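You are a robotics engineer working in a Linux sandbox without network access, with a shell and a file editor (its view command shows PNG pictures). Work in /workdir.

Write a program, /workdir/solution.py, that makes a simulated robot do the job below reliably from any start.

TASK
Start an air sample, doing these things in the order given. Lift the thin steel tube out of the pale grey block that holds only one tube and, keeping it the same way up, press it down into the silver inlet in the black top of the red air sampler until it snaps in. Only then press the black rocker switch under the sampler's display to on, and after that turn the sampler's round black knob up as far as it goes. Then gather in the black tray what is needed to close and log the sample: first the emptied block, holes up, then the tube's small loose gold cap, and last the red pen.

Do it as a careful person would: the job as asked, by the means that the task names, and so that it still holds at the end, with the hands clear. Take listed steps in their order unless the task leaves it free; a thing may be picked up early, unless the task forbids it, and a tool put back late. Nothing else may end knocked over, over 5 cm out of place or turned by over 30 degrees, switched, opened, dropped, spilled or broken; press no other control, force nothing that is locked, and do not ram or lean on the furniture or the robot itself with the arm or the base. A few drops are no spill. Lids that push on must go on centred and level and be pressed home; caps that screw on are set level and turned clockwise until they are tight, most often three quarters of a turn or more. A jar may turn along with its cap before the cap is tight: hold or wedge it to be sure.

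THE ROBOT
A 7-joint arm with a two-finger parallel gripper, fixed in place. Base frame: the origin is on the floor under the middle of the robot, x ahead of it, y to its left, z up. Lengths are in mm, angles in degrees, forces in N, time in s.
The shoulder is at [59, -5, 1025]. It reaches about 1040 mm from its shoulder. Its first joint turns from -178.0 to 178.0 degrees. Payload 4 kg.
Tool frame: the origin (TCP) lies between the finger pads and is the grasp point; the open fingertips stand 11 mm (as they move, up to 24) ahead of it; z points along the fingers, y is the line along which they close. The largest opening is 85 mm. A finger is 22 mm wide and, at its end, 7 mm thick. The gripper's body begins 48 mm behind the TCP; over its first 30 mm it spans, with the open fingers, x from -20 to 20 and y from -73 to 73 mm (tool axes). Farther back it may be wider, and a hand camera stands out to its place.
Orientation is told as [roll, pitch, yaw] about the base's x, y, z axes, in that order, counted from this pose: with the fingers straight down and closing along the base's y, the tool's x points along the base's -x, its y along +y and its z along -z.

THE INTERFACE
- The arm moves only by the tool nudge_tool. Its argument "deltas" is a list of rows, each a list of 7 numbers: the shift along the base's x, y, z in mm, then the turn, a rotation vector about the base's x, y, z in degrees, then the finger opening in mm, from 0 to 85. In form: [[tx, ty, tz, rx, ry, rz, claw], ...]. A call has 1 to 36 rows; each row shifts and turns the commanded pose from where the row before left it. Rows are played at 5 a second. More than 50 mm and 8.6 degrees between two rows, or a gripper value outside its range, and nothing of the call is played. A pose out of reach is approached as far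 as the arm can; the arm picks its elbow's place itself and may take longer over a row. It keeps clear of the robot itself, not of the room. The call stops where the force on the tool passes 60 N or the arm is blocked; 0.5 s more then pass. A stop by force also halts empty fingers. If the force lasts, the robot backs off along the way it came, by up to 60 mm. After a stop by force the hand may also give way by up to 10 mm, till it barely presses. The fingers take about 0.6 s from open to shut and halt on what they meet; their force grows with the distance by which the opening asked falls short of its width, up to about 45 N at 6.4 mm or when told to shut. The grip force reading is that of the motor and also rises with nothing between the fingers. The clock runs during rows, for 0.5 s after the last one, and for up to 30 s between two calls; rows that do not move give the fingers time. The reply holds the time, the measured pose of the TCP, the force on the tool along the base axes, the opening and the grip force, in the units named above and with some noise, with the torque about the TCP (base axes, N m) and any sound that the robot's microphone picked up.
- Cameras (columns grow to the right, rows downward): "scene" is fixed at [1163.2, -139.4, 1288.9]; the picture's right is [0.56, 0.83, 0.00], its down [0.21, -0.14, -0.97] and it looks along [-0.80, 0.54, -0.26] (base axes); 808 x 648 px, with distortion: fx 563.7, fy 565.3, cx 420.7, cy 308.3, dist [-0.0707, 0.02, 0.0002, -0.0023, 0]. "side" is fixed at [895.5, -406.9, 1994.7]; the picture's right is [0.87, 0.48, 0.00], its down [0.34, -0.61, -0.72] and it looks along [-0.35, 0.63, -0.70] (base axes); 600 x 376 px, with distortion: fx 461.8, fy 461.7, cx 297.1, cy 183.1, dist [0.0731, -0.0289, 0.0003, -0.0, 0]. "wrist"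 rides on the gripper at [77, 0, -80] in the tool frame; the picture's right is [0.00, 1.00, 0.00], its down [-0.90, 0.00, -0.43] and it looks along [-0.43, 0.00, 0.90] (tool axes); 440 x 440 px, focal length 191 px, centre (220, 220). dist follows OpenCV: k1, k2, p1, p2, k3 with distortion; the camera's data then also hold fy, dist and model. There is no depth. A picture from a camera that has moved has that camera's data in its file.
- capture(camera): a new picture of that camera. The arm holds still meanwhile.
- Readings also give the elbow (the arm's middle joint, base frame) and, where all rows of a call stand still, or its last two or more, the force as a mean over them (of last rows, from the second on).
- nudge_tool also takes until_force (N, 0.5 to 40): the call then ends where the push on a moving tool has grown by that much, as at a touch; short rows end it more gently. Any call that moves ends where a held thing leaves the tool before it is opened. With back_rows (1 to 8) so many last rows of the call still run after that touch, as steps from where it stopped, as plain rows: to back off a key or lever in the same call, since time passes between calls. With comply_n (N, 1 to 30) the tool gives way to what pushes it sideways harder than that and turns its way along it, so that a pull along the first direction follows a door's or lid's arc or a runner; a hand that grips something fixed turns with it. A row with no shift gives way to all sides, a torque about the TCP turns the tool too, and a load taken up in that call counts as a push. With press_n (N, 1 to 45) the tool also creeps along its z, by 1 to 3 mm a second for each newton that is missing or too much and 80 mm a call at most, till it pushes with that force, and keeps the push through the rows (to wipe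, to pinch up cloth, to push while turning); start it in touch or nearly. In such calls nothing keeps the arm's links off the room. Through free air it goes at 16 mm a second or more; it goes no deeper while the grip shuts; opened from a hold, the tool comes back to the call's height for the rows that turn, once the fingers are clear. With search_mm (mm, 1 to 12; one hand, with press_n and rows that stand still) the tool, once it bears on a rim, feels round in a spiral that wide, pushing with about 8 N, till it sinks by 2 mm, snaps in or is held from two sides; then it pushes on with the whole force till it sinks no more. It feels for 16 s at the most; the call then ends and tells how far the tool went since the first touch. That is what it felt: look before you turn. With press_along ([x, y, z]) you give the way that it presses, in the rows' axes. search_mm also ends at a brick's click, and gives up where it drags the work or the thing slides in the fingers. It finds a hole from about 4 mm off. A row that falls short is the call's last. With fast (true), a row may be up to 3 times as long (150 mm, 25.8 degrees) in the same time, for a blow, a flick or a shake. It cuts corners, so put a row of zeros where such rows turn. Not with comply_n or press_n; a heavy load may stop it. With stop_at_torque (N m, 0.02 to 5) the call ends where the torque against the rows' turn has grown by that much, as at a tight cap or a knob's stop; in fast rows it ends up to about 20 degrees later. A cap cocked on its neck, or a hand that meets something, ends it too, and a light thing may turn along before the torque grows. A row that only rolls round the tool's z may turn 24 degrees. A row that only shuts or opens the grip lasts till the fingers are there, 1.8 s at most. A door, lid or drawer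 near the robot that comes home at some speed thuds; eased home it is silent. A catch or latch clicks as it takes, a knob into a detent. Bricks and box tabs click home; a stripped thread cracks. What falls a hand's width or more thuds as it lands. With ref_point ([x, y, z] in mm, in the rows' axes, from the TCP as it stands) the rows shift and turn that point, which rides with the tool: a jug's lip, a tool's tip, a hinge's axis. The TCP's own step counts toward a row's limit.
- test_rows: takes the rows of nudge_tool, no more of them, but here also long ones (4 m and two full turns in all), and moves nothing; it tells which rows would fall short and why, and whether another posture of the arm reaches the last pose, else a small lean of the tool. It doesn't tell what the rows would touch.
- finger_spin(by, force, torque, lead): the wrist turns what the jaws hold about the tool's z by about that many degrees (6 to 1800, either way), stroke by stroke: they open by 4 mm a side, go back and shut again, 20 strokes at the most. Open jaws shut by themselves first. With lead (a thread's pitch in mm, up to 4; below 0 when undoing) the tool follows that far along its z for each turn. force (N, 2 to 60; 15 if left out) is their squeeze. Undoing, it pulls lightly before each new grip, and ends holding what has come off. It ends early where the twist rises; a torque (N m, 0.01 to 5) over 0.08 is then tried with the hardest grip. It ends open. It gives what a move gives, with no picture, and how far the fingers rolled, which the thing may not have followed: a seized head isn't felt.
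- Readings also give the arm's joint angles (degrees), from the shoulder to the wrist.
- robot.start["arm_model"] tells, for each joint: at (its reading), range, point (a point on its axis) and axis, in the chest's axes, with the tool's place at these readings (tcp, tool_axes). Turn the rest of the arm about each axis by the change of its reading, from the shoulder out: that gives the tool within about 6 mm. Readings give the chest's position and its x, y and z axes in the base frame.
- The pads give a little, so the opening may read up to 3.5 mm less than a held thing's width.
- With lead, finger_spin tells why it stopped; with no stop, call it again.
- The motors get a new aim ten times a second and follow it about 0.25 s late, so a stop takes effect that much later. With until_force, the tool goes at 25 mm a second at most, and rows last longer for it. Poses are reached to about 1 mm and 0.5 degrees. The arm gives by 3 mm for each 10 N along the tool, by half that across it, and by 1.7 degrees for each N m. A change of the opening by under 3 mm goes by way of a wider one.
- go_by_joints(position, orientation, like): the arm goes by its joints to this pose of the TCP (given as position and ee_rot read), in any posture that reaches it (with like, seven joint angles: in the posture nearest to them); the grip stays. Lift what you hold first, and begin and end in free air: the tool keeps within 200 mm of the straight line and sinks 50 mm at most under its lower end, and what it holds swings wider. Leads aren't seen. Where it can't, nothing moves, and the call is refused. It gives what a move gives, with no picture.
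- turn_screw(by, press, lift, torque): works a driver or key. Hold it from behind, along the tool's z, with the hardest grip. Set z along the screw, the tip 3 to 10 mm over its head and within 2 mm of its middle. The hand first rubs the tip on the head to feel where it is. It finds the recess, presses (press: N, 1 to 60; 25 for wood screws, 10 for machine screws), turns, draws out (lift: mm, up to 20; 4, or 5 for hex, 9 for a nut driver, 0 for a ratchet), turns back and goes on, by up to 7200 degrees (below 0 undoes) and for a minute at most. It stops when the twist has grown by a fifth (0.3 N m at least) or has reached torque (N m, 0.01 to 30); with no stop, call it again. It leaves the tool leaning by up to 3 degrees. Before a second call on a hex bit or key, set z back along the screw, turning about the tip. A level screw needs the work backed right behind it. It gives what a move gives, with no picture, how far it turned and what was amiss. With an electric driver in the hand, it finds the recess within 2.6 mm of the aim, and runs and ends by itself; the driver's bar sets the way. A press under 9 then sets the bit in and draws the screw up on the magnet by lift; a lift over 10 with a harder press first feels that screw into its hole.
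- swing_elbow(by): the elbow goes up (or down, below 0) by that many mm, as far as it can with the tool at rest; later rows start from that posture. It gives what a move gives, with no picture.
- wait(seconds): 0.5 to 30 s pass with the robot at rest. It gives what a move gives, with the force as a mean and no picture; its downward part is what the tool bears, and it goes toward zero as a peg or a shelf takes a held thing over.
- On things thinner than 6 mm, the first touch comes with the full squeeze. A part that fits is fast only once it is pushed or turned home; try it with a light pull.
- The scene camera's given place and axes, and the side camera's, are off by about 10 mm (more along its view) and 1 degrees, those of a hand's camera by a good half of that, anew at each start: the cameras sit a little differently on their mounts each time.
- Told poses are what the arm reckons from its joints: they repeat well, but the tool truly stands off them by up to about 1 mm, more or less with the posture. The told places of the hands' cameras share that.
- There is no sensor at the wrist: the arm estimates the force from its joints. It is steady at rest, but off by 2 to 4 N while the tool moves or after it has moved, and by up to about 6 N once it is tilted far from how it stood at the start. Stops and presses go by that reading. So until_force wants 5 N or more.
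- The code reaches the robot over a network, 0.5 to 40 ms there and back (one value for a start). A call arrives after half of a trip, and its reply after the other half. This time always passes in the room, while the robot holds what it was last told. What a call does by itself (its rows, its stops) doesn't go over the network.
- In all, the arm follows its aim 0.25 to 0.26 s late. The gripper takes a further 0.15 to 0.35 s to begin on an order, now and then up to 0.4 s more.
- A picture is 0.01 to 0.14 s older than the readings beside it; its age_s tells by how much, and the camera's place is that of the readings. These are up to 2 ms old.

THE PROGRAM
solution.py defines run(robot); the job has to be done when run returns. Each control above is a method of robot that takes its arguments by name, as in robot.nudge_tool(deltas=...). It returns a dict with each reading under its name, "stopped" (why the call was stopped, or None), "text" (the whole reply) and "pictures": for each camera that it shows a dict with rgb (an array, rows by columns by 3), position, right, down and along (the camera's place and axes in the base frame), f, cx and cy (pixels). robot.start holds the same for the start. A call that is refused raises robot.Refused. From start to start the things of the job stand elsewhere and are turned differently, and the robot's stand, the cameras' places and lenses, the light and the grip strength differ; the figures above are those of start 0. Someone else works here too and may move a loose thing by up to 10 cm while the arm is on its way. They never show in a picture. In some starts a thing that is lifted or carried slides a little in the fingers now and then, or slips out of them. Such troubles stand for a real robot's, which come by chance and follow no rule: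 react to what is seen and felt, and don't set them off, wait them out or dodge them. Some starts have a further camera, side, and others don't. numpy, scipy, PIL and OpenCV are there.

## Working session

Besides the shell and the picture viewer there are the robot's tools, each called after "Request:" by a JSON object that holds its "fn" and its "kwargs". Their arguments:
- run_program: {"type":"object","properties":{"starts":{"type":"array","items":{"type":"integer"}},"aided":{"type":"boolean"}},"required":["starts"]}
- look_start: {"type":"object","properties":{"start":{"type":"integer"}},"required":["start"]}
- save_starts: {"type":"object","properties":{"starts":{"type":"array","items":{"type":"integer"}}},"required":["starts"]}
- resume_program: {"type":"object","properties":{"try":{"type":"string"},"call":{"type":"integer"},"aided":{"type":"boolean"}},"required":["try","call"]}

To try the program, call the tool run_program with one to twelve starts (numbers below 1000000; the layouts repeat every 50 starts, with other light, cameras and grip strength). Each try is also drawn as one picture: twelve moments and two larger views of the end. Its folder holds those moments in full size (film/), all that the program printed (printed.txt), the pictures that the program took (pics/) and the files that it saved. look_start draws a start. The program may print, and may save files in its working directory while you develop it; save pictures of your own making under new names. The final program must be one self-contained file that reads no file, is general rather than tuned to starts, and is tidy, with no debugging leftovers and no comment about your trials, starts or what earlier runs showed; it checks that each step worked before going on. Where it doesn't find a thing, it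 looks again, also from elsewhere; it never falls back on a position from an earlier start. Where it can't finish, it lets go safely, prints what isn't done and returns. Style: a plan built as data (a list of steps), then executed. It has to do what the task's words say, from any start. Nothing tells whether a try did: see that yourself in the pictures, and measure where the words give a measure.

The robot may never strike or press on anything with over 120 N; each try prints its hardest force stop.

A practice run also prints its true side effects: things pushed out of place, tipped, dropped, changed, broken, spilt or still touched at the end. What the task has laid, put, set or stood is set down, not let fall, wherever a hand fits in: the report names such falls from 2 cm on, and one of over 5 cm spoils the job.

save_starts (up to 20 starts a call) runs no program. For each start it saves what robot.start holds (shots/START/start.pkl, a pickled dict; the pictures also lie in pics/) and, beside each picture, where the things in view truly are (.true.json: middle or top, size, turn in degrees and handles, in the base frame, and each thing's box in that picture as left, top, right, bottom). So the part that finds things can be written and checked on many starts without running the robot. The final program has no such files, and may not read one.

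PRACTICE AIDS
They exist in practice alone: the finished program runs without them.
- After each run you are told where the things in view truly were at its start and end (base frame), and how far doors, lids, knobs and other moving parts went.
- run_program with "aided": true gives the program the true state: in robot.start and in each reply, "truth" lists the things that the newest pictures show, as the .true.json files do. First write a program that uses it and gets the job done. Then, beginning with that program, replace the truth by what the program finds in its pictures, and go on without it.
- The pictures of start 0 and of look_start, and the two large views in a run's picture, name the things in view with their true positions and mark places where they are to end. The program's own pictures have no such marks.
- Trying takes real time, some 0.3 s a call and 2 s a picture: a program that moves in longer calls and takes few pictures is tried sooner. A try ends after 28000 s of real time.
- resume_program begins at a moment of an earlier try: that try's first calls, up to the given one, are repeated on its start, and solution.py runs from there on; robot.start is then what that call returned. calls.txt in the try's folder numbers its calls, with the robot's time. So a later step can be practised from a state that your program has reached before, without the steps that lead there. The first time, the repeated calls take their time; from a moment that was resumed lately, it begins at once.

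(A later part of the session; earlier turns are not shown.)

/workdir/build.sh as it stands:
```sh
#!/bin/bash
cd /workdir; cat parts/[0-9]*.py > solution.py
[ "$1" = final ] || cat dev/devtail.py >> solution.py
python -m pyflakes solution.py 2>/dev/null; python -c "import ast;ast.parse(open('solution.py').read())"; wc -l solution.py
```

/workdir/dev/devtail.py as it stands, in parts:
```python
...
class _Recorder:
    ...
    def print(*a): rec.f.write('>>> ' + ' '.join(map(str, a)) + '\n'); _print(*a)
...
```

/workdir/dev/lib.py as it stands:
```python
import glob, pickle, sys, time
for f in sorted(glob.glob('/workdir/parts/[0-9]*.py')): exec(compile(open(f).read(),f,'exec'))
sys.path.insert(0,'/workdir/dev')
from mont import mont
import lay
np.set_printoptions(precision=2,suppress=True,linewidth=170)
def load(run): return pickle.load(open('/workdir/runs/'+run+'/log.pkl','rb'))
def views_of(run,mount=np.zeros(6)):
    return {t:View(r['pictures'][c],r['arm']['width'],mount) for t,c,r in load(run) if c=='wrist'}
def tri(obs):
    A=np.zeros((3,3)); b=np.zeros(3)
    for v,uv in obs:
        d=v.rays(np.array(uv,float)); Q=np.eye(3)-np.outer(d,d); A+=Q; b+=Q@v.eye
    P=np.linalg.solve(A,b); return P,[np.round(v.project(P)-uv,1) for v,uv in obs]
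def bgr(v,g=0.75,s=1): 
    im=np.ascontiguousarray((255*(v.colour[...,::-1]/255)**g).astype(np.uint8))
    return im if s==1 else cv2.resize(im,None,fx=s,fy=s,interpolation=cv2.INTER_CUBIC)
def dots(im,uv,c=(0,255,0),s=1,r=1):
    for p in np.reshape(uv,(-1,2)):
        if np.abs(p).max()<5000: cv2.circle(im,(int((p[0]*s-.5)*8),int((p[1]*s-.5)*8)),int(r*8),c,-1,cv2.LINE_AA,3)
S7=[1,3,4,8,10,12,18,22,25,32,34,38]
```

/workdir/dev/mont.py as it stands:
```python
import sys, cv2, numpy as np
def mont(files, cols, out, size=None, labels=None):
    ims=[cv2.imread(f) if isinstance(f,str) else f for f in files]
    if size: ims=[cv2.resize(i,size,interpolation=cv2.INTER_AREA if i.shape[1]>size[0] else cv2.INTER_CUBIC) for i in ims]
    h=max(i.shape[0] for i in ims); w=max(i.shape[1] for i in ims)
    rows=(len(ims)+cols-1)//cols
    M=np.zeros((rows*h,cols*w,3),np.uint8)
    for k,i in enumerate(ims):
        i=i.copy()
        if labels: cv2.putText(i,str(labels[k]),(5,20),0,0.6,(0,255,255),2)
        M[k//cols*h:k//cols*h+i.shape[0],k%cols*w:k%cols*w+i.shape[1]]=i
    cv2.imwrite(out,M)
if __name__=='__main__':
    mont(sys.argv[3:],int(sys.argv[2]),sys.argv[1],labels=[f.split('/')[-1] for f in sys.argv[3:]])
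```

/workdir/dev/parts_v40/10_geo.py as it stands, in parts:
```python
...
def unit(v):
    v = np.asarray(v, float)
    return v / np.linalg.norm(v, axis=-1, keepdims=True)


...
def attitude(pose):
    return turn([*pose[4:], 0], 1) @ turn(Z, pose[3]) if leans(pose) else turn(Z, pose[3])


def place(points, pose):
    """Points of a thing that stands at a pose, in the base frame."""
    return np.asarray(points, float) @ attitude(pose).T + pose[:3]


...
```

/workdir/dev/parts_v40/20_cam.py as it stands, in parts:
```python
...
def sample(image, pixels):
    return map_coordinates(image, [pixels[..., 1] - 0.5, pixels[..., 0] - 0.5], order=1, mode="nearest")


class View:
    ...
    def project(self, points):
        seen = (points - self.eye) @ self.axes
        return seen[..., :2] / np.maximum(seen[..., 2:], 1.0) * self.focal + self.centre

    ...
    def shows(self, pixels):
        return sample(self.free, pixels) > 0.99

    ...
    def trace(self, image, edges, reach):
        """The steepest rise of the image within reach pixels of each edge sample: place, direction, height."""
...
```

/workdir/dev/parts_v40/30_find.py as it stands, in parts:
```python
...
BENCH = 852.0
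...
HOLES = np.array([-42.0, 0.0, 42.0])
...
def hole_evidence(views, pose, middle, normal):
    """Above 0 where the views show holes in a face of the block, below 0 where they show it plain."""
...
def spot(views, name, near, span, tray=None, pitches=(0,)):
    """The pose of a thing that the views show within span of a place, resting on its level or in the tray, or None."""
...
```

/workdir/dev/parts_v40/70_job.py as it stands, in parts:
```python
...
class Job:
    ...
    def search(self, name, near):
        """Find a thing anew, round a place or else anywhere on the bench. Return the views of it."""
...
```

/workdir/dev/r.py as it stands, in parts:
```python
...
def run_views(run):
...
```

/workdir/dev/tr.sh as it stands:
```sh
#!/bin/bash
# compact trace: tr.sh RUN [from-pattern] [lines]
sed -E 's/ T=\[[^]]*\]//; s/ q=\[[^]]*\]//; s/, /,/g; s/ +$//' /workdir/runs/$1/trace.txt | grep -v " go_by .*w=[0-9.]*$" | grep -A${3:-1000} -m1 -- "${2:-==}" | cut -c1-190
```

Request:
{"fn": "run_program", "kwargs": {"starts": [5,20,9,12,28,30,17,33], "aided": true}}

```text
start 5: the program ran to its end; ended at 296 s after 149 calls; force stops 0; side effects: sampler knob was not taken as far as it goes; picture: runs/041_start5/film.png
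truly, at the start (base frame, mm): air sampler middle [423.0, 631.0, 1025.0], turned -169.0 degrees; sampler switch middle [454.0, 730.0, 1026.0], turned to -11.0 degrees (shut -11.0, open 11.0); flow knob middle [366.0, 716.0, 1026.0], turned to -0.0 degrees (shut 0.0, open 180.0); tube block middle [8.0, 583.0, 867.0], turned -146.0 degrees; black tray top [455.0, 124.0, 854.0], turned -55.0 degrees; tube cap middle [191.0, 445.0, 858.0], turned -45.0 degrees; pen middle [257.0, 288.0, 857.0], turned -69.0 degrees; black tray middle [455.0, 124.0, 877.0], turned -55.0 degrees; petri dish middle [552.0, 354.0, 859.0], turned -45.0 degrees; beaker of silica gel middle [863.0, 99.0, 899.0], turned -45.0 degrees; lab balance tare button middle [807.0, 270.0, 913.0], slid to -0.0 (shut 0.0, open 2.0)
truly, at the end (base frame, mm): air sampler middle [423.0, 631.0, 1025.0], turned -169.0 degrees; sampler switch middle [454.0, 730.0, 1026.0], turned to -11.0 degrees (shut -11.0, open 11.0); flow knob middle [366.0, 716.0, 1026.0], turned to 0.0 degrees (shut 0.0, open 180.0); tube block middle [428.0, 105.0, 871.0], turned 125.0 degrees; black tray top [455.0, 123.0, 854.0], turned -55.0 degrees; tube cap middle [191.0, 445.0, 858.0], turned -45.0 degrees; pen middle [257.0, 288.0, 857.0], turned -69.0 degrees; black tray middle [455.0, 123.0, 877.0], turned -55.0 degrees; petri dish middle [552.0, 354.0, 859.0], turned -45.0 degrees; lab balance tare button middle [807.0, 270.0, 913.0], slid to -0.0 (shut 0.0, open 2.0); beaker of silica gel middle [863.0, 99.0, 899.0], turned -45.0 degrees
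truly, parts that move: sampler switch turns from -11 (shut) to 11 (open) degrees: -11 at the start, -11 to -11 on the way, -11 at the end; flow knob turns from 0 (shut) to 180 (open) degrees: -0 at the start, -0 to -0 on the way, 0 at the end; lab balance tare button slides from 0 (shut) to 2 (open) mm: -0 at the start, -0 to -0 on the way, -0 at the end; lab balance side door slides from 0 (shut) to 108 (open) mm: 0 at the start, 0 to 0 on the way, 0 at the end
put the block in the tray: DROPPED ON PURPOSE rim-35
The job is done.

start 20: the program ran to its end; ended at 202 s after 111 calls; force stops 0; side effects: sampler knob was not taken as far as it goes; picture: runs/041_start20/film.png
truly, at the start (base frame, mm): air sampler middle [360.0, 638.0, 1025.0], turned 39.0 degrees; sampler switch middle [379.0, 535.0, 1026.0], turned to -11.0 degrees (shut -11.0, open 11.0); flow knob middle [451.0, 590.0, 1026.0], turned to -0.0 degrees (shut 0.0, open 180.0); tube block middle [40.0, 643.0, 867.0], turned 39.0 degrees; black tray top [421.0, 187.0, 854.0], turned -132.0 degrees; tube cap middle [156.0, 481.0, 858.0], turned -45.0 degrees; pen middle [242.0, 402.0, 857.0], turned 30.0 degrees; black tray middle [421.0, 187.0, 877.0], turned -132.0 degrees; beaker of silica gel middle [827.0, 134.0, 899.0], turned -45.0 degrees; lab balance tare button middle [772.0, 305.0, 913.0], slid to -0.0 (shut 0.0, open 2.0); petri dish middle [516.0, 389.0, 859.0], turned -45.0 degrees
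truly, at the end (base frame, mm): air sampler middle [360.0, 638.0, 1025.0], turned 39.0 degrees; sampler switch middle [379.0, 535.0, 1026.0], turned to -11.0 degrees (shut -11.0, open 11.0); flow knob middle [451.0, 590.0, 1026.0], turned to 0.0 degrees (shut 0.0, open 180.0); tube block middle [397.0, 206.0, 871.0], turned 48.0 degrees; black tray top [421.0, 188.0, 854.0], turned -132.0 degrees; tube cap middle [156.0, 481.0, 858.0], turned -45.0 degrees; pen middle [242.0, 402.0, 857.0], turned 30.0 degrees; black tray middle [421.0, 188.0, 877.0], turned -132.0 degrees; petri dish middle [516.0, 389.0, 859.0], turned -45.0 degrees; lab balance tare button middle [772.0, 305.0, 913.0], slid to -0.0 (shut 0.0, open 2.0); ink pad middle [601.0, 558.0, 860.0], turned -45.0 degrees
truly, parts that move: sampler switch turns from -11 (shut) to 11 (open) degrees: -11 at the start, -11 to -11 on the way, -11 at the end; flow knob turns from 0 (shut) to 180 (open) degrees: -0 at the start, -0 to -0 on the way, 0 at the end; lab balance tare button slides from 0 (shut) to 2 (open) mm: -0 at the start, -0 to -0 on the way, -0 at the end; lab balance side door slides from 0 (shut) to 108 (open) mm: 0 at the start, 0 to 0 on the way, 0 at the end
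put the block in the tray: DROPPED ON PURPOSE rim-27
The job is done.

start 9: the program ran to its end; ended at 303 s after 163 calls; force stops 0; side effects: sampler knob was not taken as far as it goes; picture: runs/041_start9/film.png
truly, at the start (base frame, mm): air sampler middle [355.0, 573.0, 1025.0], turned -81.0 degrees; sampler switch middle [257.0, 609.0, 1026.0], turned to -11.0 degrees (shut -11.0, open 11.0); flow knob middle [268.0, 519.0, 1026.0], turned to -0.0 degrees (shut 0.0, open 180.0); tube block middle [99.0, 682.0, 867.0], turned -76.0 degrees; black tray top [455.0, 173.0, 854.0], turned -26.0 degrees; tube cap middle [191.0, 445.0, 858.0], turned -45.0 degrees; pen middle [200.0, 342.0, 857.0], turned -110.0 degrees; black tray middle [455.0, 173.0, 877.0], turned -26.0 degrees
truly, at the end (base frame, mm): air sampler middle [355.0, 573.0, 1025.0], turned -81.0 degrees; sampler switch middle [257.0, 609.0, 1026.0], turned to -11.0 degrees (shut -11.0, open 11.0); flow knob middle [268.0, 519.0, 1026.0], turned to 0.0 degrees (shut 0.0, open 180.0); tube block middle [441.0, 145.0, 871.0], turned -26.0 degrees; black tray top [456.0, 172.0, 854.0], turned -26.0 degrees; tube cap middle [191.0, 445.0, 858.0], turned -45.0 degrees; pen middle [200.0, 342.0, 857.0], turned -110.0 degrees; black tray middle [456.0, 172.0, 877.0], turned -26.0 degrees; petri dish middle [552.0, 354.0, 859.0], turned -45.0 degrees; safety drawer middle [557.0, 140.0, 719.0], slid to 0.0 (shut 0.0, open 360.0); beaker of silica gel middle [863.0, 99.0, 899.0], turned -45.0 degrees
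truly, parts that move: sampler switch turns from -11 (shut) to 11 (open) degrees: -11 at the start, -11 to -11 on the way, -11 at the end; flow knob turns from 0 (shut) to 180 (open) degrees: -0 at the start, -0 to -0 on the way, 0 at the end; sample drawer slides from 0 (shut) to 360 (open) mm: 0 at the start, 0 to 0 on the way, 0 at the end; record drawer slides from 0 (shut) to 360 (open) mm: 0 at the start, 0 to 0 on the way, 0 at the end; safety drawer slides from 0 (shut) to 360 (open) mm: 0 at the start, 0 to 0 on the way, 0 at the end
put the block in the tray: the hand met something
put the block in the tray: DROPPED ON PURPOSE rim18
The job is done.

start 12: the program ran to its end; ended at 659 s after 324 calls; force stops 0; side effects: tube block tipped; sampler knob was not taken as far as it goes; picture: runs/041_start12/film.png
truly, at the start (base frame, mm): air sampler middle [478.0, 572.0, 1025.0], turned 19.0 degrees; sampler switch middle [460.0, 470.0, 1026.0], turned to -11.0 degrees (shut -11.0, open 11.0); flow knob middle [546.0, 496.0, 1026.0], turned to -0.0 degrees (shut 0.0, open 180.0); tube block middle [99.0, 607.0, 867.0], turned -104.0 degrees; black tray top [571.0, 141.0, 854.0], turned -58.0 degrees; tube cap middle [262.0, 445.0, 858.0], turned -45.0 degrees; pen middle [339.0, 334.0, 857.0], turned -172.0 degrees; black tray middle [571.0, 141.0, 877.0], turned -58.0 degrees
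truly, at the end (base frame, mm): air sampler middle [478.0, 572.0, 1025.0], turned 19.0 degrees; sampler switch middle [460.0, 470.0, 1026.0], turned to -11.0 degrees (shut -11.0, open 11.0); flow knob middle [546.0, 496.0, 1026.0], turned to 0.0 degrees (shut 0.0, open 180.0); tube block middle [84.0, 624.0, 867.0], turned 35.0 degrees; black tray top [570.0, 140.0, 854.0], turned -57.0 degrees; tube cap middle [262.0, 445.0, 858.0], turned -45.0 degrees; pen middle [339.0, 334.0, 857.0], turned -172.0 degrees
truly, parts that move: sampler switch turns from -11 (shut) to 11 (open) degrees: -11 at the start, -11 to -11 on the way, -11 at the end; flow knob turns from 0 (shut) to 180 (open) degrees: -0 at the start, -0 to -0 on the way, 0 at the end; lab balance tare button slides from 0 (shut) to 2 (open) mm: -0 at the start, -0 to -0 on the way, -0 at the end
put the block in the tray: DROPPED ON PURPOSE rim-30
put the block in the tray: the way is no longer open
put the block in the tray: the tipped block had to be drawn clear
put the block in the tray: the block does not lie holes up
put the block in the tray: the block does not lie holes up
put the block in the tray: the block does not lie holes up
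put the block in the tray: the block does not lie holes up
put the block in the tray: the block does not lie holes up
put the block in the tray: the block does not lie holes up
put the block in the tray: the block does not lie holes up
put the block in the tray: the block does not lie holes up
put the block in the tray: the block does not lie holes up
Not done: put the block in the tray

start 28: the program ran to its end; ended at 181 s after 103 calls; force stops 0; side effects: sampler knob was not taken as far as it goes; picture: runs/041_start28/film.png
truly, at the start (base frame, mm): air sampler middle [655.0, 181.0, 1025.0], turned 18.0 degrees; sampler switch middle [636.0, 78.0, 1026.0], turned to -11.0 degrees (shut -11.0, open 11.0); flow knob middle [722.0, 103.0, 1026.0], turned to -0.0 degrees (shut 0.0, open 180.0); tube block middle [520.0, 494.0, 867.0], turned 104.0 degrees; black tray top [498.0, -255.0, 854.0], turned 84.0 degrees; tube cap middle [500.0, 180.0, 858.0], turned -90.0 degrees; pen middle [447.0, 74.0, 857.0], turned -146.0 degrees; black tray middle [498.0, -255.0, 877.0], turned 84.0 degrees; petri dish middle [690.0, -140.0, 859.0], turned -90.0 degrees
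truly, at the end (base frame, mm): air sampler middle [655.0, 181.0, 1025.0], turned 18.0 degrees; sampler switch middle [636.0, 78.0, 1026.0], turned to -11.0 degrees (shut -11.0, open 11.0); flow knob middle [722.0, 103.0, 1026.0], turned to 0.0 degrees (shut 0.0, open 180.0); tube block middle [469.0, -250.0, 871.0], turned 84.0 degrees; black tray top [498.0, -255.0, 854.0], turned 84.0 degrees; tube cap middle [500.0, 180.0, 858.0], turned -90.0 degrees; pen middle [447.0, 74.0, 857.0], turned -146.0 degrees; black tray middle [498.0, -255.0, 877.0], turned 84.0 degrees; petri dish middle [690.0, -140.0, 859.0], turned -90.0 degrees; lab balance tare button middle [811.0, -380.0, 913.0], slid to -0.0 (shut 0.0, open 2.0); ink pad middle [870.0, -80.0, 860.0], turned -90.0 degrees
truly, parts that move: sampler switch turns from -11 (shut) to 11 (open) degrees: -11 at the start, -11 to -11 on the way, -11 at the end; flow knob turns from 0 (shut) to 180 (open) degrees: -0 at the start, -0 to -0 on the way, 0 at the end; lab balance tare button slides from 0 (shut) to 2 (open) mm: -0 at the start, -0 to -0 on the way, -0 at the end
put the block in the tray: DROPPED ON PURPOSE rim-18
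The job is done.

start 30: the program ran to its end; ended at 195 s after 107 calls; force stops 0; side effects: sampler knob was not taken as far as it goes; picture: runs/041_start30/film.png
truly, at the start (base frame, mm): air sampler middle [666.0, 166.0, 1025.0], turned 27.0 degrees; sampler switch middle [664.0, 62.0, 1026.0], turned to -11.0 degrees (shut -11.0, open 11.0); flow knob middle [745.0, 100.0, 1026.0], turned to -0.0 degrees (shut 0.0, open 180.0); tube block middle [529.0, 566.0, 867.0], turned 63.0 degrees; black tray top [456.0, -176.0, 854.0], turned 80.0 degrees; tube cap middle [500.0, 230.0, 858.0], turned -90.0 degrees; pen middle [447.0, 122.0, 857.0], turned 178.0 degrees; black tray middle [456.0, -176.0, 877.0], turned 80.0 degrees; petri dish middle [690.0, -90.0, 859.0], turned -90.0 degrees
truly, at the end (base frame, mm): air sampler middle [666.0, 166.0, 1025.0], turned 27.0 degrees; sampler switch middle [664.0, 62.0, 1026.0], turned to -11.0 degrees (shut -11.0, open 11.0); flow knob middle [745.0, 100.0, 1026.0], turned to 0.0 degrees (shut 0.0, open 180.0); tube block middle [423.0, -169.0, 871.0], turned 80.0 degrees; black tray top [456.0, -176.0, 854.0], turned 80.0 degrees; tube cap middle [500.0, 230.0, 858.0], turned -90.0 degrees; pen middle [447.0, 122.0, 857.0], turned 178.0 degrees; black tray middle [456.0, -176.0, 877.0], turned 80.0 degrees; petri dish middle [690.0, -90.0, 859.0], turned -90.0 degrees; lab balance tare button middle [811.0, -330.0, 913.0], slid to -0.0 (shut 0.0, open 2.0)
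truly, parts that move: sampler switch turns from -11 (shut) to 11 (open) degrees: -11 at the start, -11 to -11 on the way, -11 at the end; flow knob turns from 0 (shut) to 180 (open) degrees: -0 at the start, -0 to -0 on the way, 0 at the end; lab balance tare button slides from 0 (shut) to 2 (open) mm: -0 at the start, -0 to -0 on the way, -0 at the end
put the block in the tray: DROPPED ON PURPOSE rim32
The job is done.

start 17: the program ran to its end; ended at 700 s after 351 calls; force stops 0; side effects: tube block tipped; sampler knob was not taken as far as it goes; picture: runs/041_start17/film.png
truly, at the start (base frame, mm): air sampler middle [471.0, 600.0, 1025.0], turned -131.0 degrees; sampler switch middle [434.0, 698.0, 1026.0], turned to -11.0 degrees (shut -11.0, open 11.0); flow knob middle [373.0, 631.0, 1026.0], turned to -0.0 degrees (shut 0.0, open 180.0); tube block middle [164.0, 669.0, 867.0], turned -4.0 degrees; black tray top [639.0, 100.0, 854.0], turned -81.0 degrees; tube cap middle [226.0, 481.0, 858.0], turned -45.0 degrees; pen middle [211.0, 368.0, 857.0], turned 117.0 degrees; black tray middle [639.0, 100.0, 877.0], turned -81.0 degrees
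truly, at the end (base frame, mm): air sampler middle [471.0, 600.0, 1025.0], turned -131.0 degrees; sampler switch middle [434.0, 698.0, 1026.0], turned to -11.0 degrees (shut -11.0, open 11.0); flow knob middle [373.0, 631.0, 1026.0], turned to 0.0 degrees (shut 0.0, open 180.0); tube block middle [212.0, 705.0, 867.0], turned 109.0 degrees; black tray top [639.0, 100.0, 854.0], turned -81.0 degrees; tube cap middle [226.0, 481.0, 858.0], turned -45.0 degrees; pen middle [211.0, 368.0, 857.0], turned 117.0 degrees; probe line middle [216.0, 974.0, 857.0]; sampling probe middle [40.0, 1035.0, 869.0], turned -45.0 degrees; sorbent tube middle [459.0, 610.0, 1246.0], turned -32.0 degrees
truly, parts that move: sampler switch turns from -11 (shut) to 11 (open) degrees: -11 at the start, -11 to -11 on the way, -11 at the end; flow knob turns from 0 (shut) to 180 (open) degrees: -0 at the start, -0 to -0 on the way, 0 at the end; lab balance tare button slides from 0 (shut) to 2 (open) mm: -0 at the start, -0 to -0 on the way, -0 at the end
put the block in the tray: DROPPED ON PURPOSE rim34
put the block in the tray: stopped in row 8: the held thing left the tool; the commanded pose is now the measured one
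put the block in the tray: the tipped block is not where it was
put the block in the tray: stopped in row 10: the held thing left the tool; the commanded pose is now the measured one
put the block in the tray: stopped in row 17: the held thing left the tool; the commanded pose is now the measured one
put the block in the tray: the block does not lie holes up
put the block in the tray: the upturned block had to be drawn clear
put the block in the tray: the tipped block is not where it was
put the block in the tray: the tipped block is not where it was
put the block in the tray: the block does not lie holes up
put the block in the tray: the upturned block had to be drawn clear
put the block in the tray: stopped in row 8: the held thing left the tool; the commanded pose is now the measured one
Not done: put the block in the tray

start 33: the program ran to its end; ended at 286 s after 148 calls; force stops 0; side effects: sampler knob was not taken as far as it goes; picture: runs/041_start33/film.png
truly, at the start (base frame, mm): air sampler middle [377.0, 609.0, 1025.0], turned 79.0 degrees; sampler switch middle [458.0, 543.0, 1026.0], turned to -11.0 degrees (shut -11.0, open 11.0); flow knob middle [477.0, 631.0, 1026.0], turned to -0.0 degrees (shut 0.0, open 180.0); tube block middle [37.0, 699.0, 867.0], turned 61.0 degrees; black tray top [479.0, 167.0, 854.0], turned 123.0 degrees; tube cap middle [226.0, 481.0, 858.0], turned -45.0 degrees; pen middle [262.0, 375.0, 857.0], turned 162.0 degrees; black tray middle [479.0, 167.0, 877.0], turned 123.0 degrees
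truly, at the end (base frame, mm): air sampler middle [377.0, 609.0, 1025.0], turned 79.0 degrees; sampler switch middle [458.0, 543.0, 1026.0], turned to -11.0 degrees (shut -11.0, open 11.0); flow knob middle [477.0, 631.0, 1026.0], turned to 0.0 degrees (shut 0.0, open 180.0); tube block middle [451.0, 149.0, 871.0], turned -58.0 degrees; black tray top [480.0, 167.0, 854.0], turned 123.0 degrees; pen middle [262.0, 375.0, 857.0], turned 162.0 degrees; black tray middle [480.0, 167.0, 877.0], turned 123.0 degrees; petri dish middle [587.0, 389.0, 859.0], turned -45.0 degrees; lab balance tare button middle [842.0, 305.0, 913.0], slid to -0.0 (shut 0.0, open 2.0); beaker of silica gel middle [898.0, 134.0, 899.0], turned -45.0 degrees
truly, parts that move: sampler switch turns from -11 (shut) to 11 (open) degrees: -11 at the start, -11 to -11 on the way, -11 at the end; flow knob turns from 0 (shut) to 180 (open) degrees: -0 at the start, -0 to -0 on the way, 0 at the end; lab balance tare button slides from 0 (shut) to 2 (open) mm: -0 at the start, -0 to -0 on the way, -0 at the end
put the block in the tray: DROPPED ON PURPOSE rim32
The job is done.
```

```bash
cd /workdir && dev/tr.sh 041_start12 "DROPPED" 130 | grep -v "^[0-9]* picture" | cut -c1-200 | head -90
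```

```text
>>> put the block in the tray: DROPPED ON PURPOSE rim-30
83 nudge 2 t=143.4 p=[476.3,198.6,1000.1] F=[-1.1,-0.4,-0.3] w=0.0
84 nudge 2 t=144.7 p=[476.2,198.6,1000.1] F=[-1.3,-0.4,-0.4] w=14.0
86 nudge 11 t=147.5 p=[393.3,98.0,1039.5] F=[-1.1,0.2,-0.6] w=14.0
90 nudge 8 t=150.8 p=[345.6,198.1,1039.2] F=[-0.6,-1.5,-0.8] w=14.0
99 nudge 2 t=170.6 p=[486.8,159.3,1005.7] F=[-1.5,0.2,-0.4] w=50.0
-- roll_way ('tipped block',Grip(side=0,tilt=0,lean=0,skew=0,spot=25,opening=50),array([ 97.58317679,606.78158884,852.        ,256.3520095 ,
         0.        ,  0.        ]),340,0)
>>> put the block in the tray: the way is no longer open
103 nudge 13 t=175.0 p=[497.0,137.1,1027.0] F=[-1.4,0.1,-1.5] w=50.0
104 nudge 2 t=176.6 p=[497.2,137.2,1026.9] F=[-1.3,-0.3,-0.7] w=0.0
-- drag_way ('tipped block',array([33.40274854,10.45257814, 0.        ]),270,0,0)
107 nudge 20 t=182.4 p=[494.9,136.7,930.7] F=[0.0,-0.7,1.4] w=0.0
108 nudge 19 t=185.7 p=[494.7,137.2,921.5] F=[-0.9,-0.2,0.8] w=0.0  stopped in row 14: the force on the tool changed by as much as was asked; the commanded pose now lies on the r
109 nudge 9 t=188.0 p=[529.2,147.2,921.5] F=[-4.4,0.8,4.2] w=0.0
110 nudge 6 t=189.7 p=[529.2,146.9,982.0] F=[-2.5,0.0,-1.4] w=0.0
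>>> put the block in the tray: the tipped block had to be drawn clear
112 nudge 6 t=191.6 p=[400.0,48.2,1044.6] F=[-0.4,-0.2,-1.9] w=0.0
122 nudge 2 t=221.1 p=[525.1,145.1,1005.8] F=[-1.3,0.5,-0.3] w=49.6
-- roll_way ('tipped block',Grip(side=0,tilt=0,lean=0,skew=0,spot=0,opening=50),array([ 97.58317679,606.78158884,852.        ,256.3520095 ,
         0.        ,  0.        ]),340,0)
125 nudge 22 t=227.4 p=[524.5,143.3,900.3] F=[0.0,0.7,1.8] w=49.6
128 nudge 2 t=230.5 p=[524.7,143.4,900.7] F=[-0.5,1.1,0.3] w=30.0
129 nudge 8 t=232.6 p=[524.7,142.9,972.8] F=[-0.7,0.0,-2.0] w=30.0
130 nudge 32 t=239.6 p=[97.7,605.4,940.5] F=[-1.2,-0.3,-2.3] w=30.0
131 nudge 16 t=243.3 p=[98.3,606.1,895.5] F=[-1.2,-0.4,-1.1] w=30.0
132 nudge 2 t=244.6 p=[98.3,606.1,895.4] F=[-1.0,-0.8,0.1] w=44.4
133 nudge 14 t=247.9 p=[164.0,560.6,971.4] F=[-2.5,0.0,-1.9] w=44.4
135 nudge 17 t=251.9 p=[143.9,483.3,1039.6] F=[-2.2,1.3,-1.7] w=44.4
>>> put the block in the tray: the block does not lie holes up
144 nudge 6 t=271.1 p=[96.5,605.2,994.7] F=[-0.1,-1.3,-0.3] w=44.4
145 nudge 2 t=272.5 p=[96.5,605.3,994.7] F=[-0.5,-1.0,-0.4] w=62.4
-- roll_way ('upturned block',Grip(side=0,tilt=0,lean=0,skew=0,spot=0,opening=62),array([ 97.58317679,606.78158884,852.        ,256.3520095 ,
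         0.        ,  0.        ]),320,0)
148 nudge 22 t=278.6 p=[94.3,603.1,889.0] F=[-1.7,0.9,0.6] w=62.4
151 nudge 2 t=281.6 p=[94.2,603.4,889.6] F=[-0.7,0.4,-0.5] w=42.0
152 nudge 8 t=283.7 p=[94.4,603.2,961.5] F=[-2.2,-0.2,-3.5] w=42.0
153 nudge 35 t=291.3 p=[103.6,597.1,943.9] F=[-1.9,1.0,-1.3] w=42.0
154 nudge 16 t=295.0 p=[104.1,596.9,899.5] F=[-1.2,0.8,-2.2] w=42.0
155 nudge 2 t=296.3 p=[104.0,597.0,899.7] F=[-1.6,0.7,-2.2] w=56.8
156 nudge 14 t=300.4 p=[161.7,516.6,944.5] F=[-2.0,0.5,-2.6] w=56.8
158 nudge 15 t=304.0 p=[145.5,481.4,1040.1] F=[-2.1,0.4,-2.1] w=56.8
>>> put the block in the tray: the block does not lie holes up
166 nudge 22 t=322.1 p=[78.2,627.2,993.6] F=[-0.4,-0.5,-0.3] w=56.8
167 nudge 2 t=323.4 p=[78.3,627.5,994.0] F=[-0.4,0.3,-1.0] w=62.9
-- roll_way ('upturned block',Grip(side=0,tilt=0,lean=0,skew=0,spot=0,opening=62),array([ 97.58317679,606.78158884,852.        ,256.3520095 ,
         0.        ,  0.        ]),320,0)
170 nudge 22 t=329.5 p=[81.0,627.5,888.4] F=[0.3,-1.3,1.1] w=62.9
173 nudge 2 t=332.5 p=[80.8,627.6,888.6] F=[0.9,-0.6,1.2] w=42.0
174 nudge 8 t=334.6 p=[80.5,627.6,960.6] F=[0.3,0.4,-3.0] w=42.0
175 nudge 12 t=337.5 p=[103.3,598.7,944.4] F=[-2.1,0.7,-3.4] w=42.0
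176 nudge 16 t=341.2 p=[103.2,598.3,899.3] F=[-1.9,0.0,-1.1] w=42.0
177 nudge 2 t=342.6 p=[103.2,598.3,899.4] F=[-2.2,1.0,-0.7] w=56.8
178 nudge 14 t=345.9 p=[162.0,517.4,946.4] F=[-2.4,0.5,-2.4] w=56.8
180 nudge 15 t=349.4 p=[145.6,483.0,1040.7] F=[-1.2,-1.2,-1.4] w=56.8
>>> put the block in the tray: the block does not lie holes up
188 nudge 6 t=364.4 p=[80.8,626.5,994.3] F=[-0.9,-1.4,-0.9] w=56.8
189 nudge 2 t=365.8 p=[81.1,626.1,994.0] F=[-1.0,-0.7,-0.5] w=62.9
-- roll_way ('upturned block',Grip(side=0,tilt=0,lean=0,skew=0,spot=0,opening=62),array([ 97.58317679,606.78158884,852.        ,256.3520095 ,
         0.        ,  0.        ]),320,0)
192 nudge 22 t=371.9 p=[79.0,624.1,887.9] F=[-0.8,-0.1,1.6] w=62.9
195 nudge 2 t=374.9 p=[78.8,624.0,888.7] F=[-1.0,-0.9,0.3] w=42.0
196 nudge 8 t=377.1 p=[79.5,623.5,961.0] F=[-0.5,-0.1,-2.5] w=42.0
197 nudge 36 t=384.9 p=[100.1,601.4,945.2] F=[-2.3,1.2,-2.3] w=42.0
198 nudge 1 t=385.7 p=[102.1,597.5,943.4] F=[-1.6,2.1,-1.8] w=42.0
199 nudge 16 t=389.4 p=[102.6,598.1,897.6] F=[-2.1,0.3,-2.1] w=42.0
200 nudge 2 t=390.7 p=[102.5,598.0,898.3] F=[-0.8,-0.6,-1.1] w=56.8
201 nudge 14 t=394.1 p=[161.6,516.7,945.2] F=[-1.9,0.7,-0.7] w=56.8
203 nudge 15 t=397.6 p=[145.0,482.1,1039.4] F=[-1.3,0.7,-0.9] w=56.8
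>>> put the block in the tray: the block does not lie holes up
211 nudge 22 t=416.4 p=[100.7,641.1,993.8] F=[-1.1,-0.2,1.0] w=56.8
212 nudge 2 t=417.8 p=[100.6,640.8,994.6] F=[-1.5,0.6,0.1] w=62.9
-- roll_way ('upturned block',Grip(side=180,tilt=0,lean=0,skew=0,spot=25,opening=62),array([ 97.58317679,606.78158884,852.        ,256.3520095 ,
         0.        ,  0.        ]),340,0)
215 nudge 22 t=424.1 p=[101.1,641.0,888.2] F=[0.4,0.1,1.0] w=62.9
218 nudge 2 t=427.2 p=[100.6,640.5,888.5] F=[-0.8,1.1,0.4] w=42.0
219 nudge 8 t=429.4 p=[100.4,640.7,961.1] F=[-0.1,-0.9,-1.7] w=42.0
220 nudge 34 t=436.7 p=[92.3,581.4,943.9] F=[-2.6,0.1,-1.8] w=42.0
221 nudge 16 t=440.4 p=[92.5,581.7,898.5] F=[-2.1,-0.2,0.0] w=42.0
222 nudge 2 t=441.7 p=[92.5,581.7,898.6] F=[-2.0,0.0,1.2] w=56.4
223 nudge 14 t=445.1 p=[176.4,525.0,945.1] F=[-3.0,0.9,-0.6] w=56.4
225 nudge 11 t=447.8 p=[146.9,485.0,1039.2] F=[-1.2,0.6,-1.3] w=56.4
>>> put the block in the tray: the block does not lie holes up
233 nudge 26 t=465.4 p=[70.8,626.1,993.3] F=[-1.8,-0.4,0.5] w=56.4
234 nudge 2 t=466.8 p=[71.1,625.8,994.2] F=[-0.5,-0.9,-0.7] w=62.4
-- roll_way ('upturned block',Grip(side=0,tilt=0,lean=0,skew=0,spot=0,opening=62),array([ 97.58317679,606.78158884,852.        ,256.3520095 ,
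         0.        ,  0.        ]),320,0)
237 nudge 22 t=472.9 p=[73.3,626.0,887.8] F=[-0.8,0.6,2.1] w=62.4
240 nudge 2 t=476.0 p=[73.2,626.3,888.5] F=[0.5,0.2,3.6] w=42.0
241 nudge 8 t=478.1 p=[73.2,626.1,959.8] F=[0.7,-0.8,-1.9] w=42.0
```

```bash
cd /workdir && dev/tr.sh 041_start12 "DROPPED" 45 | grep "picture" | tr '\n' ';'; python - <<'E'
import cv2,glob,numpy as np,sys
sys.path.insert(0,'/workdir/dev')
from mont import mont
fs=sorted(glob.glob('/workdir/runs/041_start12/pics/*wrist*.png'))
import re
L=open('/workdir/runs/041_start12/trace.txt').read().split('DROPPED')[1]
k=int(re.search(r'picture (\d+)',L).group(1))+1
ims=[(255*(cv2.imread(f)/255)**0.7).astype(np.uint8)[30:330,70:370].copy() for f in fs[k:k+12]]
mont(ims,4,'/workdir/dev/a.png',labels=[str(k-1+i) for i in range(12)])
E
```

```text
88 picture 12;92 picture 13;101 picture 14;106 picture 15;114 picture 16;119 picture 17;124 picture 18;127 picture 19;137 picture 20;142 picture 21;147 picture 22;
```

View /workdir/dev/a.png

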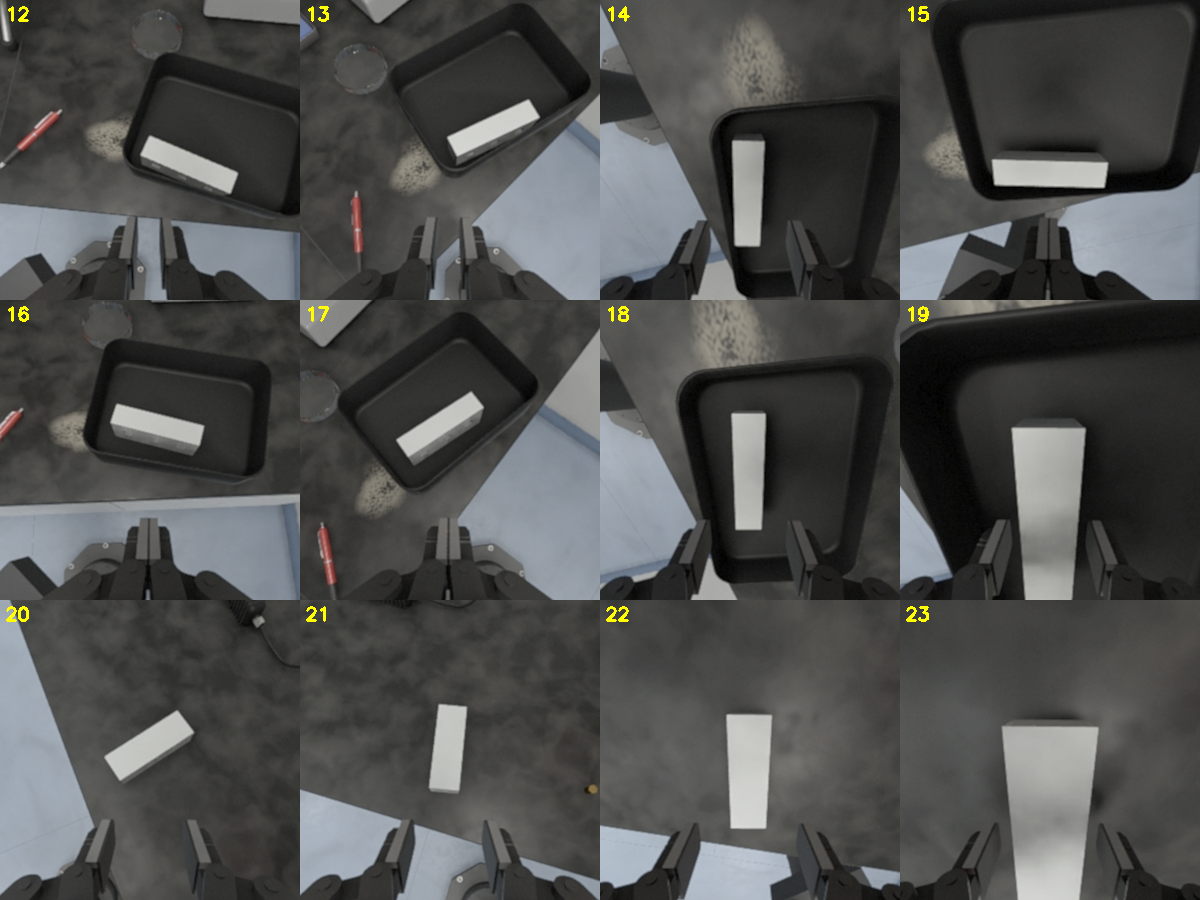

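```bash
cd /workdir && cat dev/r.py; grep -l "roll_way ('tipped" runs/0*/trace.txt | tr '\n' ' '
```

```text
exec(open('/workdir/dev/lib.py').read())
def run_views(run):
    start,calls=pickle.load(open(f'/workdir/runs/{run}/calls.pkl','rb'))
    def views(mount):
        out=[]
        for i,(n,k,r) in enumerate(calls):
            if n=='wait': w=r['width']
            if n=='capture': out.append(View(r['pictures']['wrist'],w,mount)); out[-1].call=i+1
        return out
    import os
    f=f'/workdir/runs/{run}/mount.npy'
    if not os.path.exists(f): np.save(f,calibrate(views(np.zeros(6))[:6]))
    return views(np.load(f))
def show(V,ks,cols=4,s=1,g=0.7,overlay=None,crop=None):
    ims=[]
    for k in ks:
        im=bgr(V[k],g,s)
        for name,pose in (overlay or []): dots(im,V[k].project(place(SHAPES[name].edges[:,0],np.array(pose,float))),(0,255,0),s,1)
        if crop: im=im[int(crop[1]*s):int(crop[3]*s),int(crop[0]*s):int(crop[2]*s)]
        ims.append(im)
    mont(ims,cols,'/workdir/dev/a.png',labels=list(ks))
runs/021_start0/trace.txt runs/035_start135/trace.txt runs/041_start12/trace.txt runs/041_start17/trace.txt runs/041_start33/trace.txt runs/041_start5/trace.txt runs/041_start9/trace.txt 
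```

```bash
cd /workdir && ./build.sh && cat > /tmp/a.py <<'E'
exec(open('/workdir/dev/r.py').read())
import re,glob
out=[]
for run in ['041_start12','041_start17','041_start33','041_start5','041_start9','037_start5','037_start20','021_start0']+[d.split('/')[-1] for d in glob.glob('runs/036*')]:
    try: V=run_views(run)
    except Exception as e: print(run,e); continue
    L=open(f'/workdir/runs/{run}/trace.txt').read()
    if 'tipped' not in L: continue
    tray=np.r_[eval(re.search(r'tray=(\[[^]]*\])',L).group(1)),0,0][:6]
    k0=int(re.search(r'picture (\d+)',L.split('>>>',1)[1]).group(1)); n=0
    for k in range(k0,min(len(V)-1,k0+22)):
        a,b=V[k],V[k+1]
        if a.eye[2]<1080 or b.eye[2]<1080 or np.linalg.norm(a.eye-b.eye)<100: continue
        # where both look
        def hit(v):
            g=np.array([[x,y,BENCH] for x in range(-100,800,20) for y in range(-400,900,20)]); p=v.project(g)
            return g[np.nanargmin(np.linalg.norm(p-[220,170],axis=1)+1e6*~v.shows(p))]
        if np.linalg.norm(hit(a)-hit(b))>70: continue
        pose=spot([a,b],'tipped block',hit(a),160,tray)
        if pose is None: continue
        out.append((run,k,a,b,pose)); n+=1
        if n>=3: break
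pickle.dump([(r,k,p) for r,k,_,_,p in out],open('dev/tipset.pkl','wb'))
ims=[];lab=[]
for run,k,a,b,pose in out:
    c=a.project(pose[:3][None]+Z*20)[0].astype(int)
    im=bgr(a,0.6,3); x,y=np.clip(c*3-[130,100],0,None); ims.append(cv2.resize(im[y:y+200,x:x+260],(260,200))); lab.append(f'{run} {k}')
    print(run,k,np.round(pose[:4]),round(hole_evidence([a,b],pose,[0,-15,21],-Y),2),round(hole_evidence([a,b],pose,[0,15,21],Y),2))
mont(ims,5,'/workdir/dev/a.png',labels=lab)
E
timeout 550 python /tmp/a.py
```

```text
1702 solution.pyTraceback (most recent call last):
  File "/tmp/a.py", line 10, in <module>
    k0=int(re.search(r'picture (\d+)',L.split('>>>',1)[1]).group(1)); n=0
                                      ~~~~~~~~~~~~~~~~^^^
IndexError: list index out of range
```

View /workdir/dev/a.png

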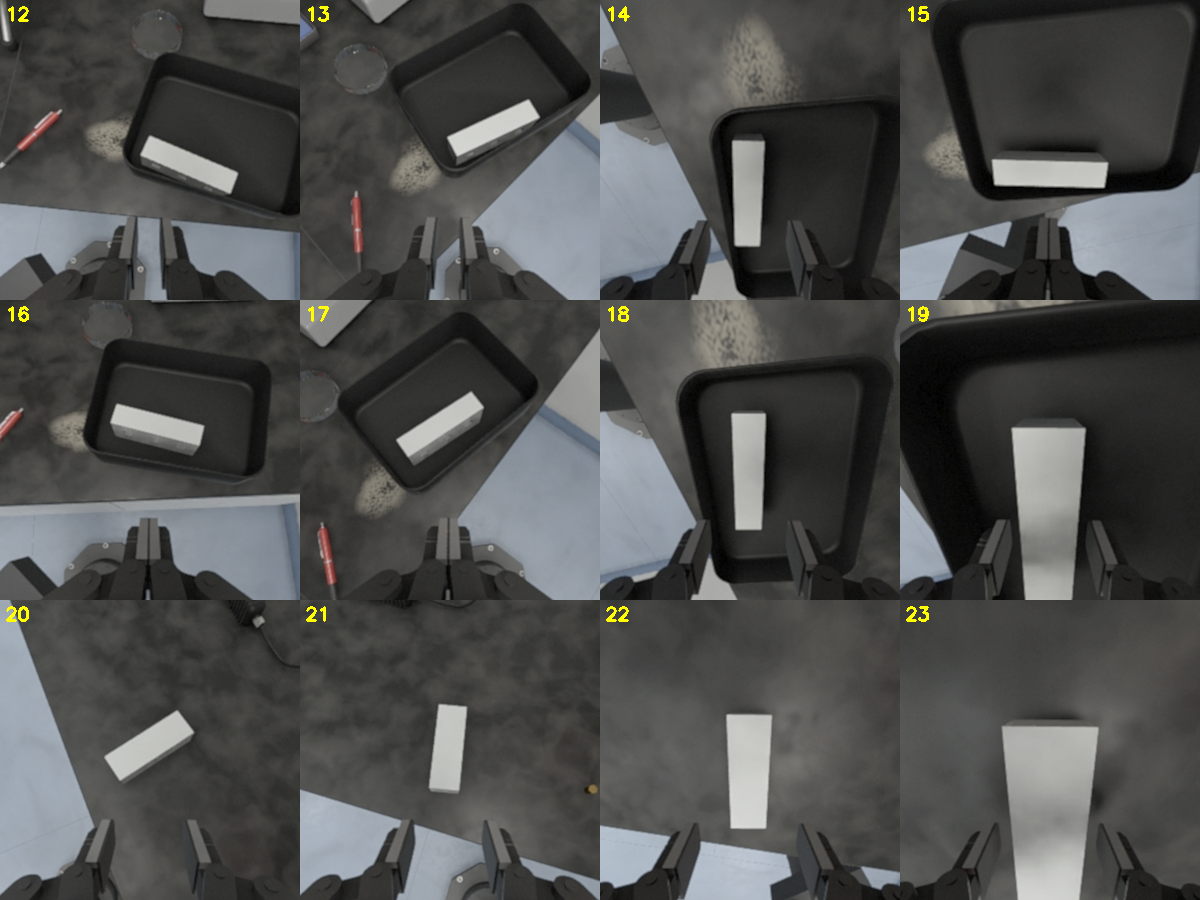

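```bash
cd /workdir && sed -i "s/    if 'tipped' not in L: continue/    if 'tipped' not in L or '>>>' not in L or 'picture' not in L.split('>>>',1)[1]: continue/" /tmp/a.py && timeout 550 python /tmp/a.py
```

```text
041_start12 13 [498. 137. 856. 117.] 0.0 -0.1
041_start12 14 [496. 136. 856. 297.] 0.0 -0.03
041_start12 17 [525. 145. 856. 118.] 0.0 -0.07
041_start33 14 [310. 308. 852.  42.] 0.18 0.0
041_start5 14 [403. 163. 856. 186.] 0.0 -0.05
041_start5 15 [404. 163. 856. 186.] 0.0 -0.06
041_start9 15 [305. 309. 852. 129.] 0.0 -0.07
037_start5 14 [399. 140. 856. 163.] 0.0 -0.06
037_start5 31 [490.  99. 856. 164.] 0.0 -0.04
037_start5 32 [490. 100. 856. 163.] 0.0 -0.04
037_start20 21 [311. 270. 852. 200.] -0.04 -0.08
```

View /workdir/dev/a.png

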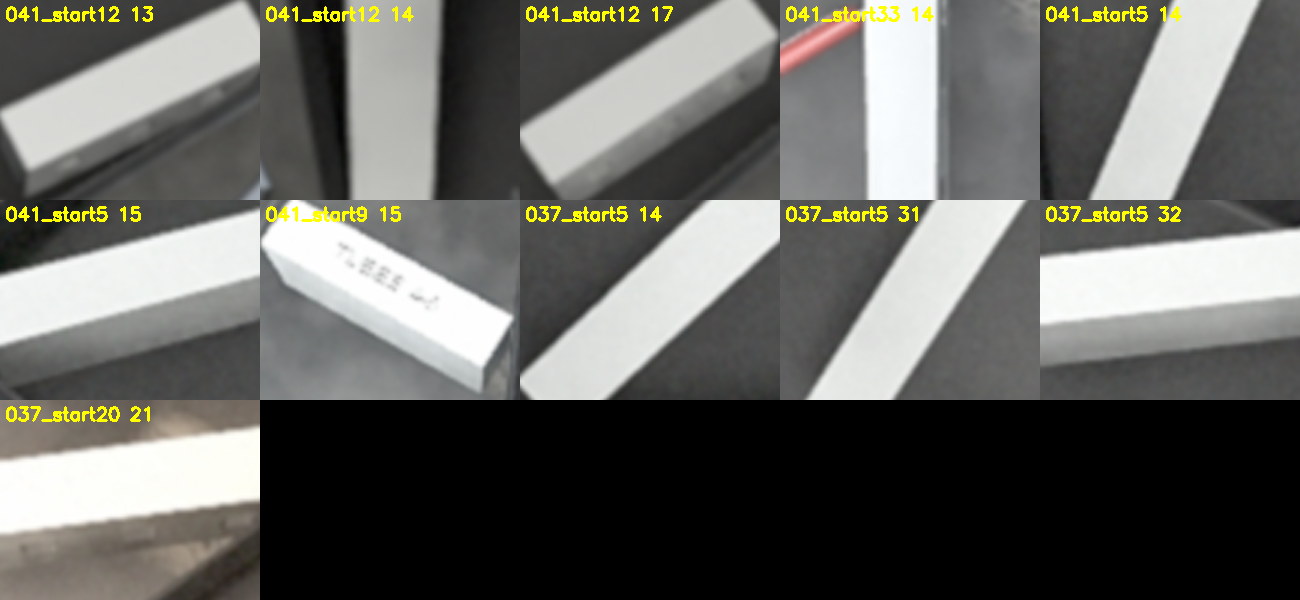

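```bash
cd /workdir && cat > /tmp/b.py <<'E'
exec(open('/workdir/dev/r.py').read())
def rough(view,pose,middle,normal):
    up=np.cross(normal,X)
    spots=np.array([X*(hole+x)+up*y for hole in HOLES for x in (-4,0,4) for y in (-4,0,4)])+middle
    points=place(spots[:,None]+np.outer([0,13,-13],X),pose)
    pixels,sq=view.project(points),unit(view.eye-place(middle,pose))@attitude(pose)@normal
    if sq<0.15 or not view.shows(pixels).all(): return None
    level=np.log(sample(view.grey,pixels)+6)
    dev=level[:,0]-level[:,1:].mean(1)
    return round(float(sq),2),round(float(np.abs(dev).mean()),3),round(float(np.abs(dev.reshape(3,9).mean(0)).mean()),3),round(float(np.abs(np.median(dev.reshape(3,9),0)).max()),3)
C={}
for run,k,pose in pickle.load(open('dev/tipset.pkl','rb')):
    V=C.setdefault(run,None) or run_views(run); C[run]=V
    for v in V[k:k+2]:
        print(run,k,rough(v,pose,np.array([0,-15,21]),-Y),rough(v,pose,np.array([0,15,21]),Y), 'top',rough(v,pose,np.array([0,0,42]),Z))
E
timeout 550 python /tmp/b.py
```

```text
041_start12 13 None (0.25, 0.194, 0.182, 0.321) top (0.86, 0.002, 0.001, 0.003)
041_start12 13 None None top (0.88, 0.009, 0.008, 0.01)
041_start12 14 None None top (0.88, 0.009, 0.007, 0.009)
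041_start12 14 None (0.27, 0.011, 0.006, 0.015) top (0.93, 0.005, 0.002, 0.007)
041_start12 17 None (0.35, 0.109, 0.1, 0.183) top (0.88, 0.002, 0.001, 0.002)
041_start12 17 None None top (0.92, 0.01, 0.007, 0.017)
041_start33 14 None None top (0.98, 0.004, 0.002, 0.006)
041_start33 14 (0.53, 0.456, 0.456, 0.631) None top (0.76, 0.001, 0.001, 0.001)
041_start5 14 None None top (0.99, 0.007, 0.006, 0.009)
041_start5 14 None (0.43, 0.022, 0.014, 0.035) top (0.82, 0.005, 0.003, 0.01)
041_start5 15 None (0.43, 0.019, 0.013, 0.026) top (0.82, 0.005, 0.003, 0.01)
041_start5 15 None None top (0.93, 0.009, 0.005, 0.009)
041_start9 15 None (0.28, 0.015, 0.007, 0.008) top (0.87, 0.049, 0.032, 0.025)
041_start9 15 None (0.32, 0.015, 0.011, 0.024) top (0.92, 0.032, 0.028, 0.037)
037_start5 14 None None top (0.98, 0.006, 0.004, 0.007)
037_start5 14 None (0.41, 0.032, 0.019, 0.035) top (0.87, 0.004, 0.002, 0.008)
037_start5 31 None None top (1.0, 0.007, 0.004, 0.012)
037_start5 31 None (0.42, 0.013, 0.011, 0.021) top (0.86, 0.005, 0.003, 0.007)
037_start5 32 None (0.42, 0.013, 0.011, 0.018) top (0.86, 0.005, 0.003, 0.008)
037_start5 32 None None top None
037_start20 21 None (0.35, 0.143, 0.115, 0.162) top (0.9, 0.003, 0.003, 0.005)
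037_start20 21 (0.27, 0.013, 0.005, 0.019) None top (0.81, 0.004, 0.003, 0.004)
```

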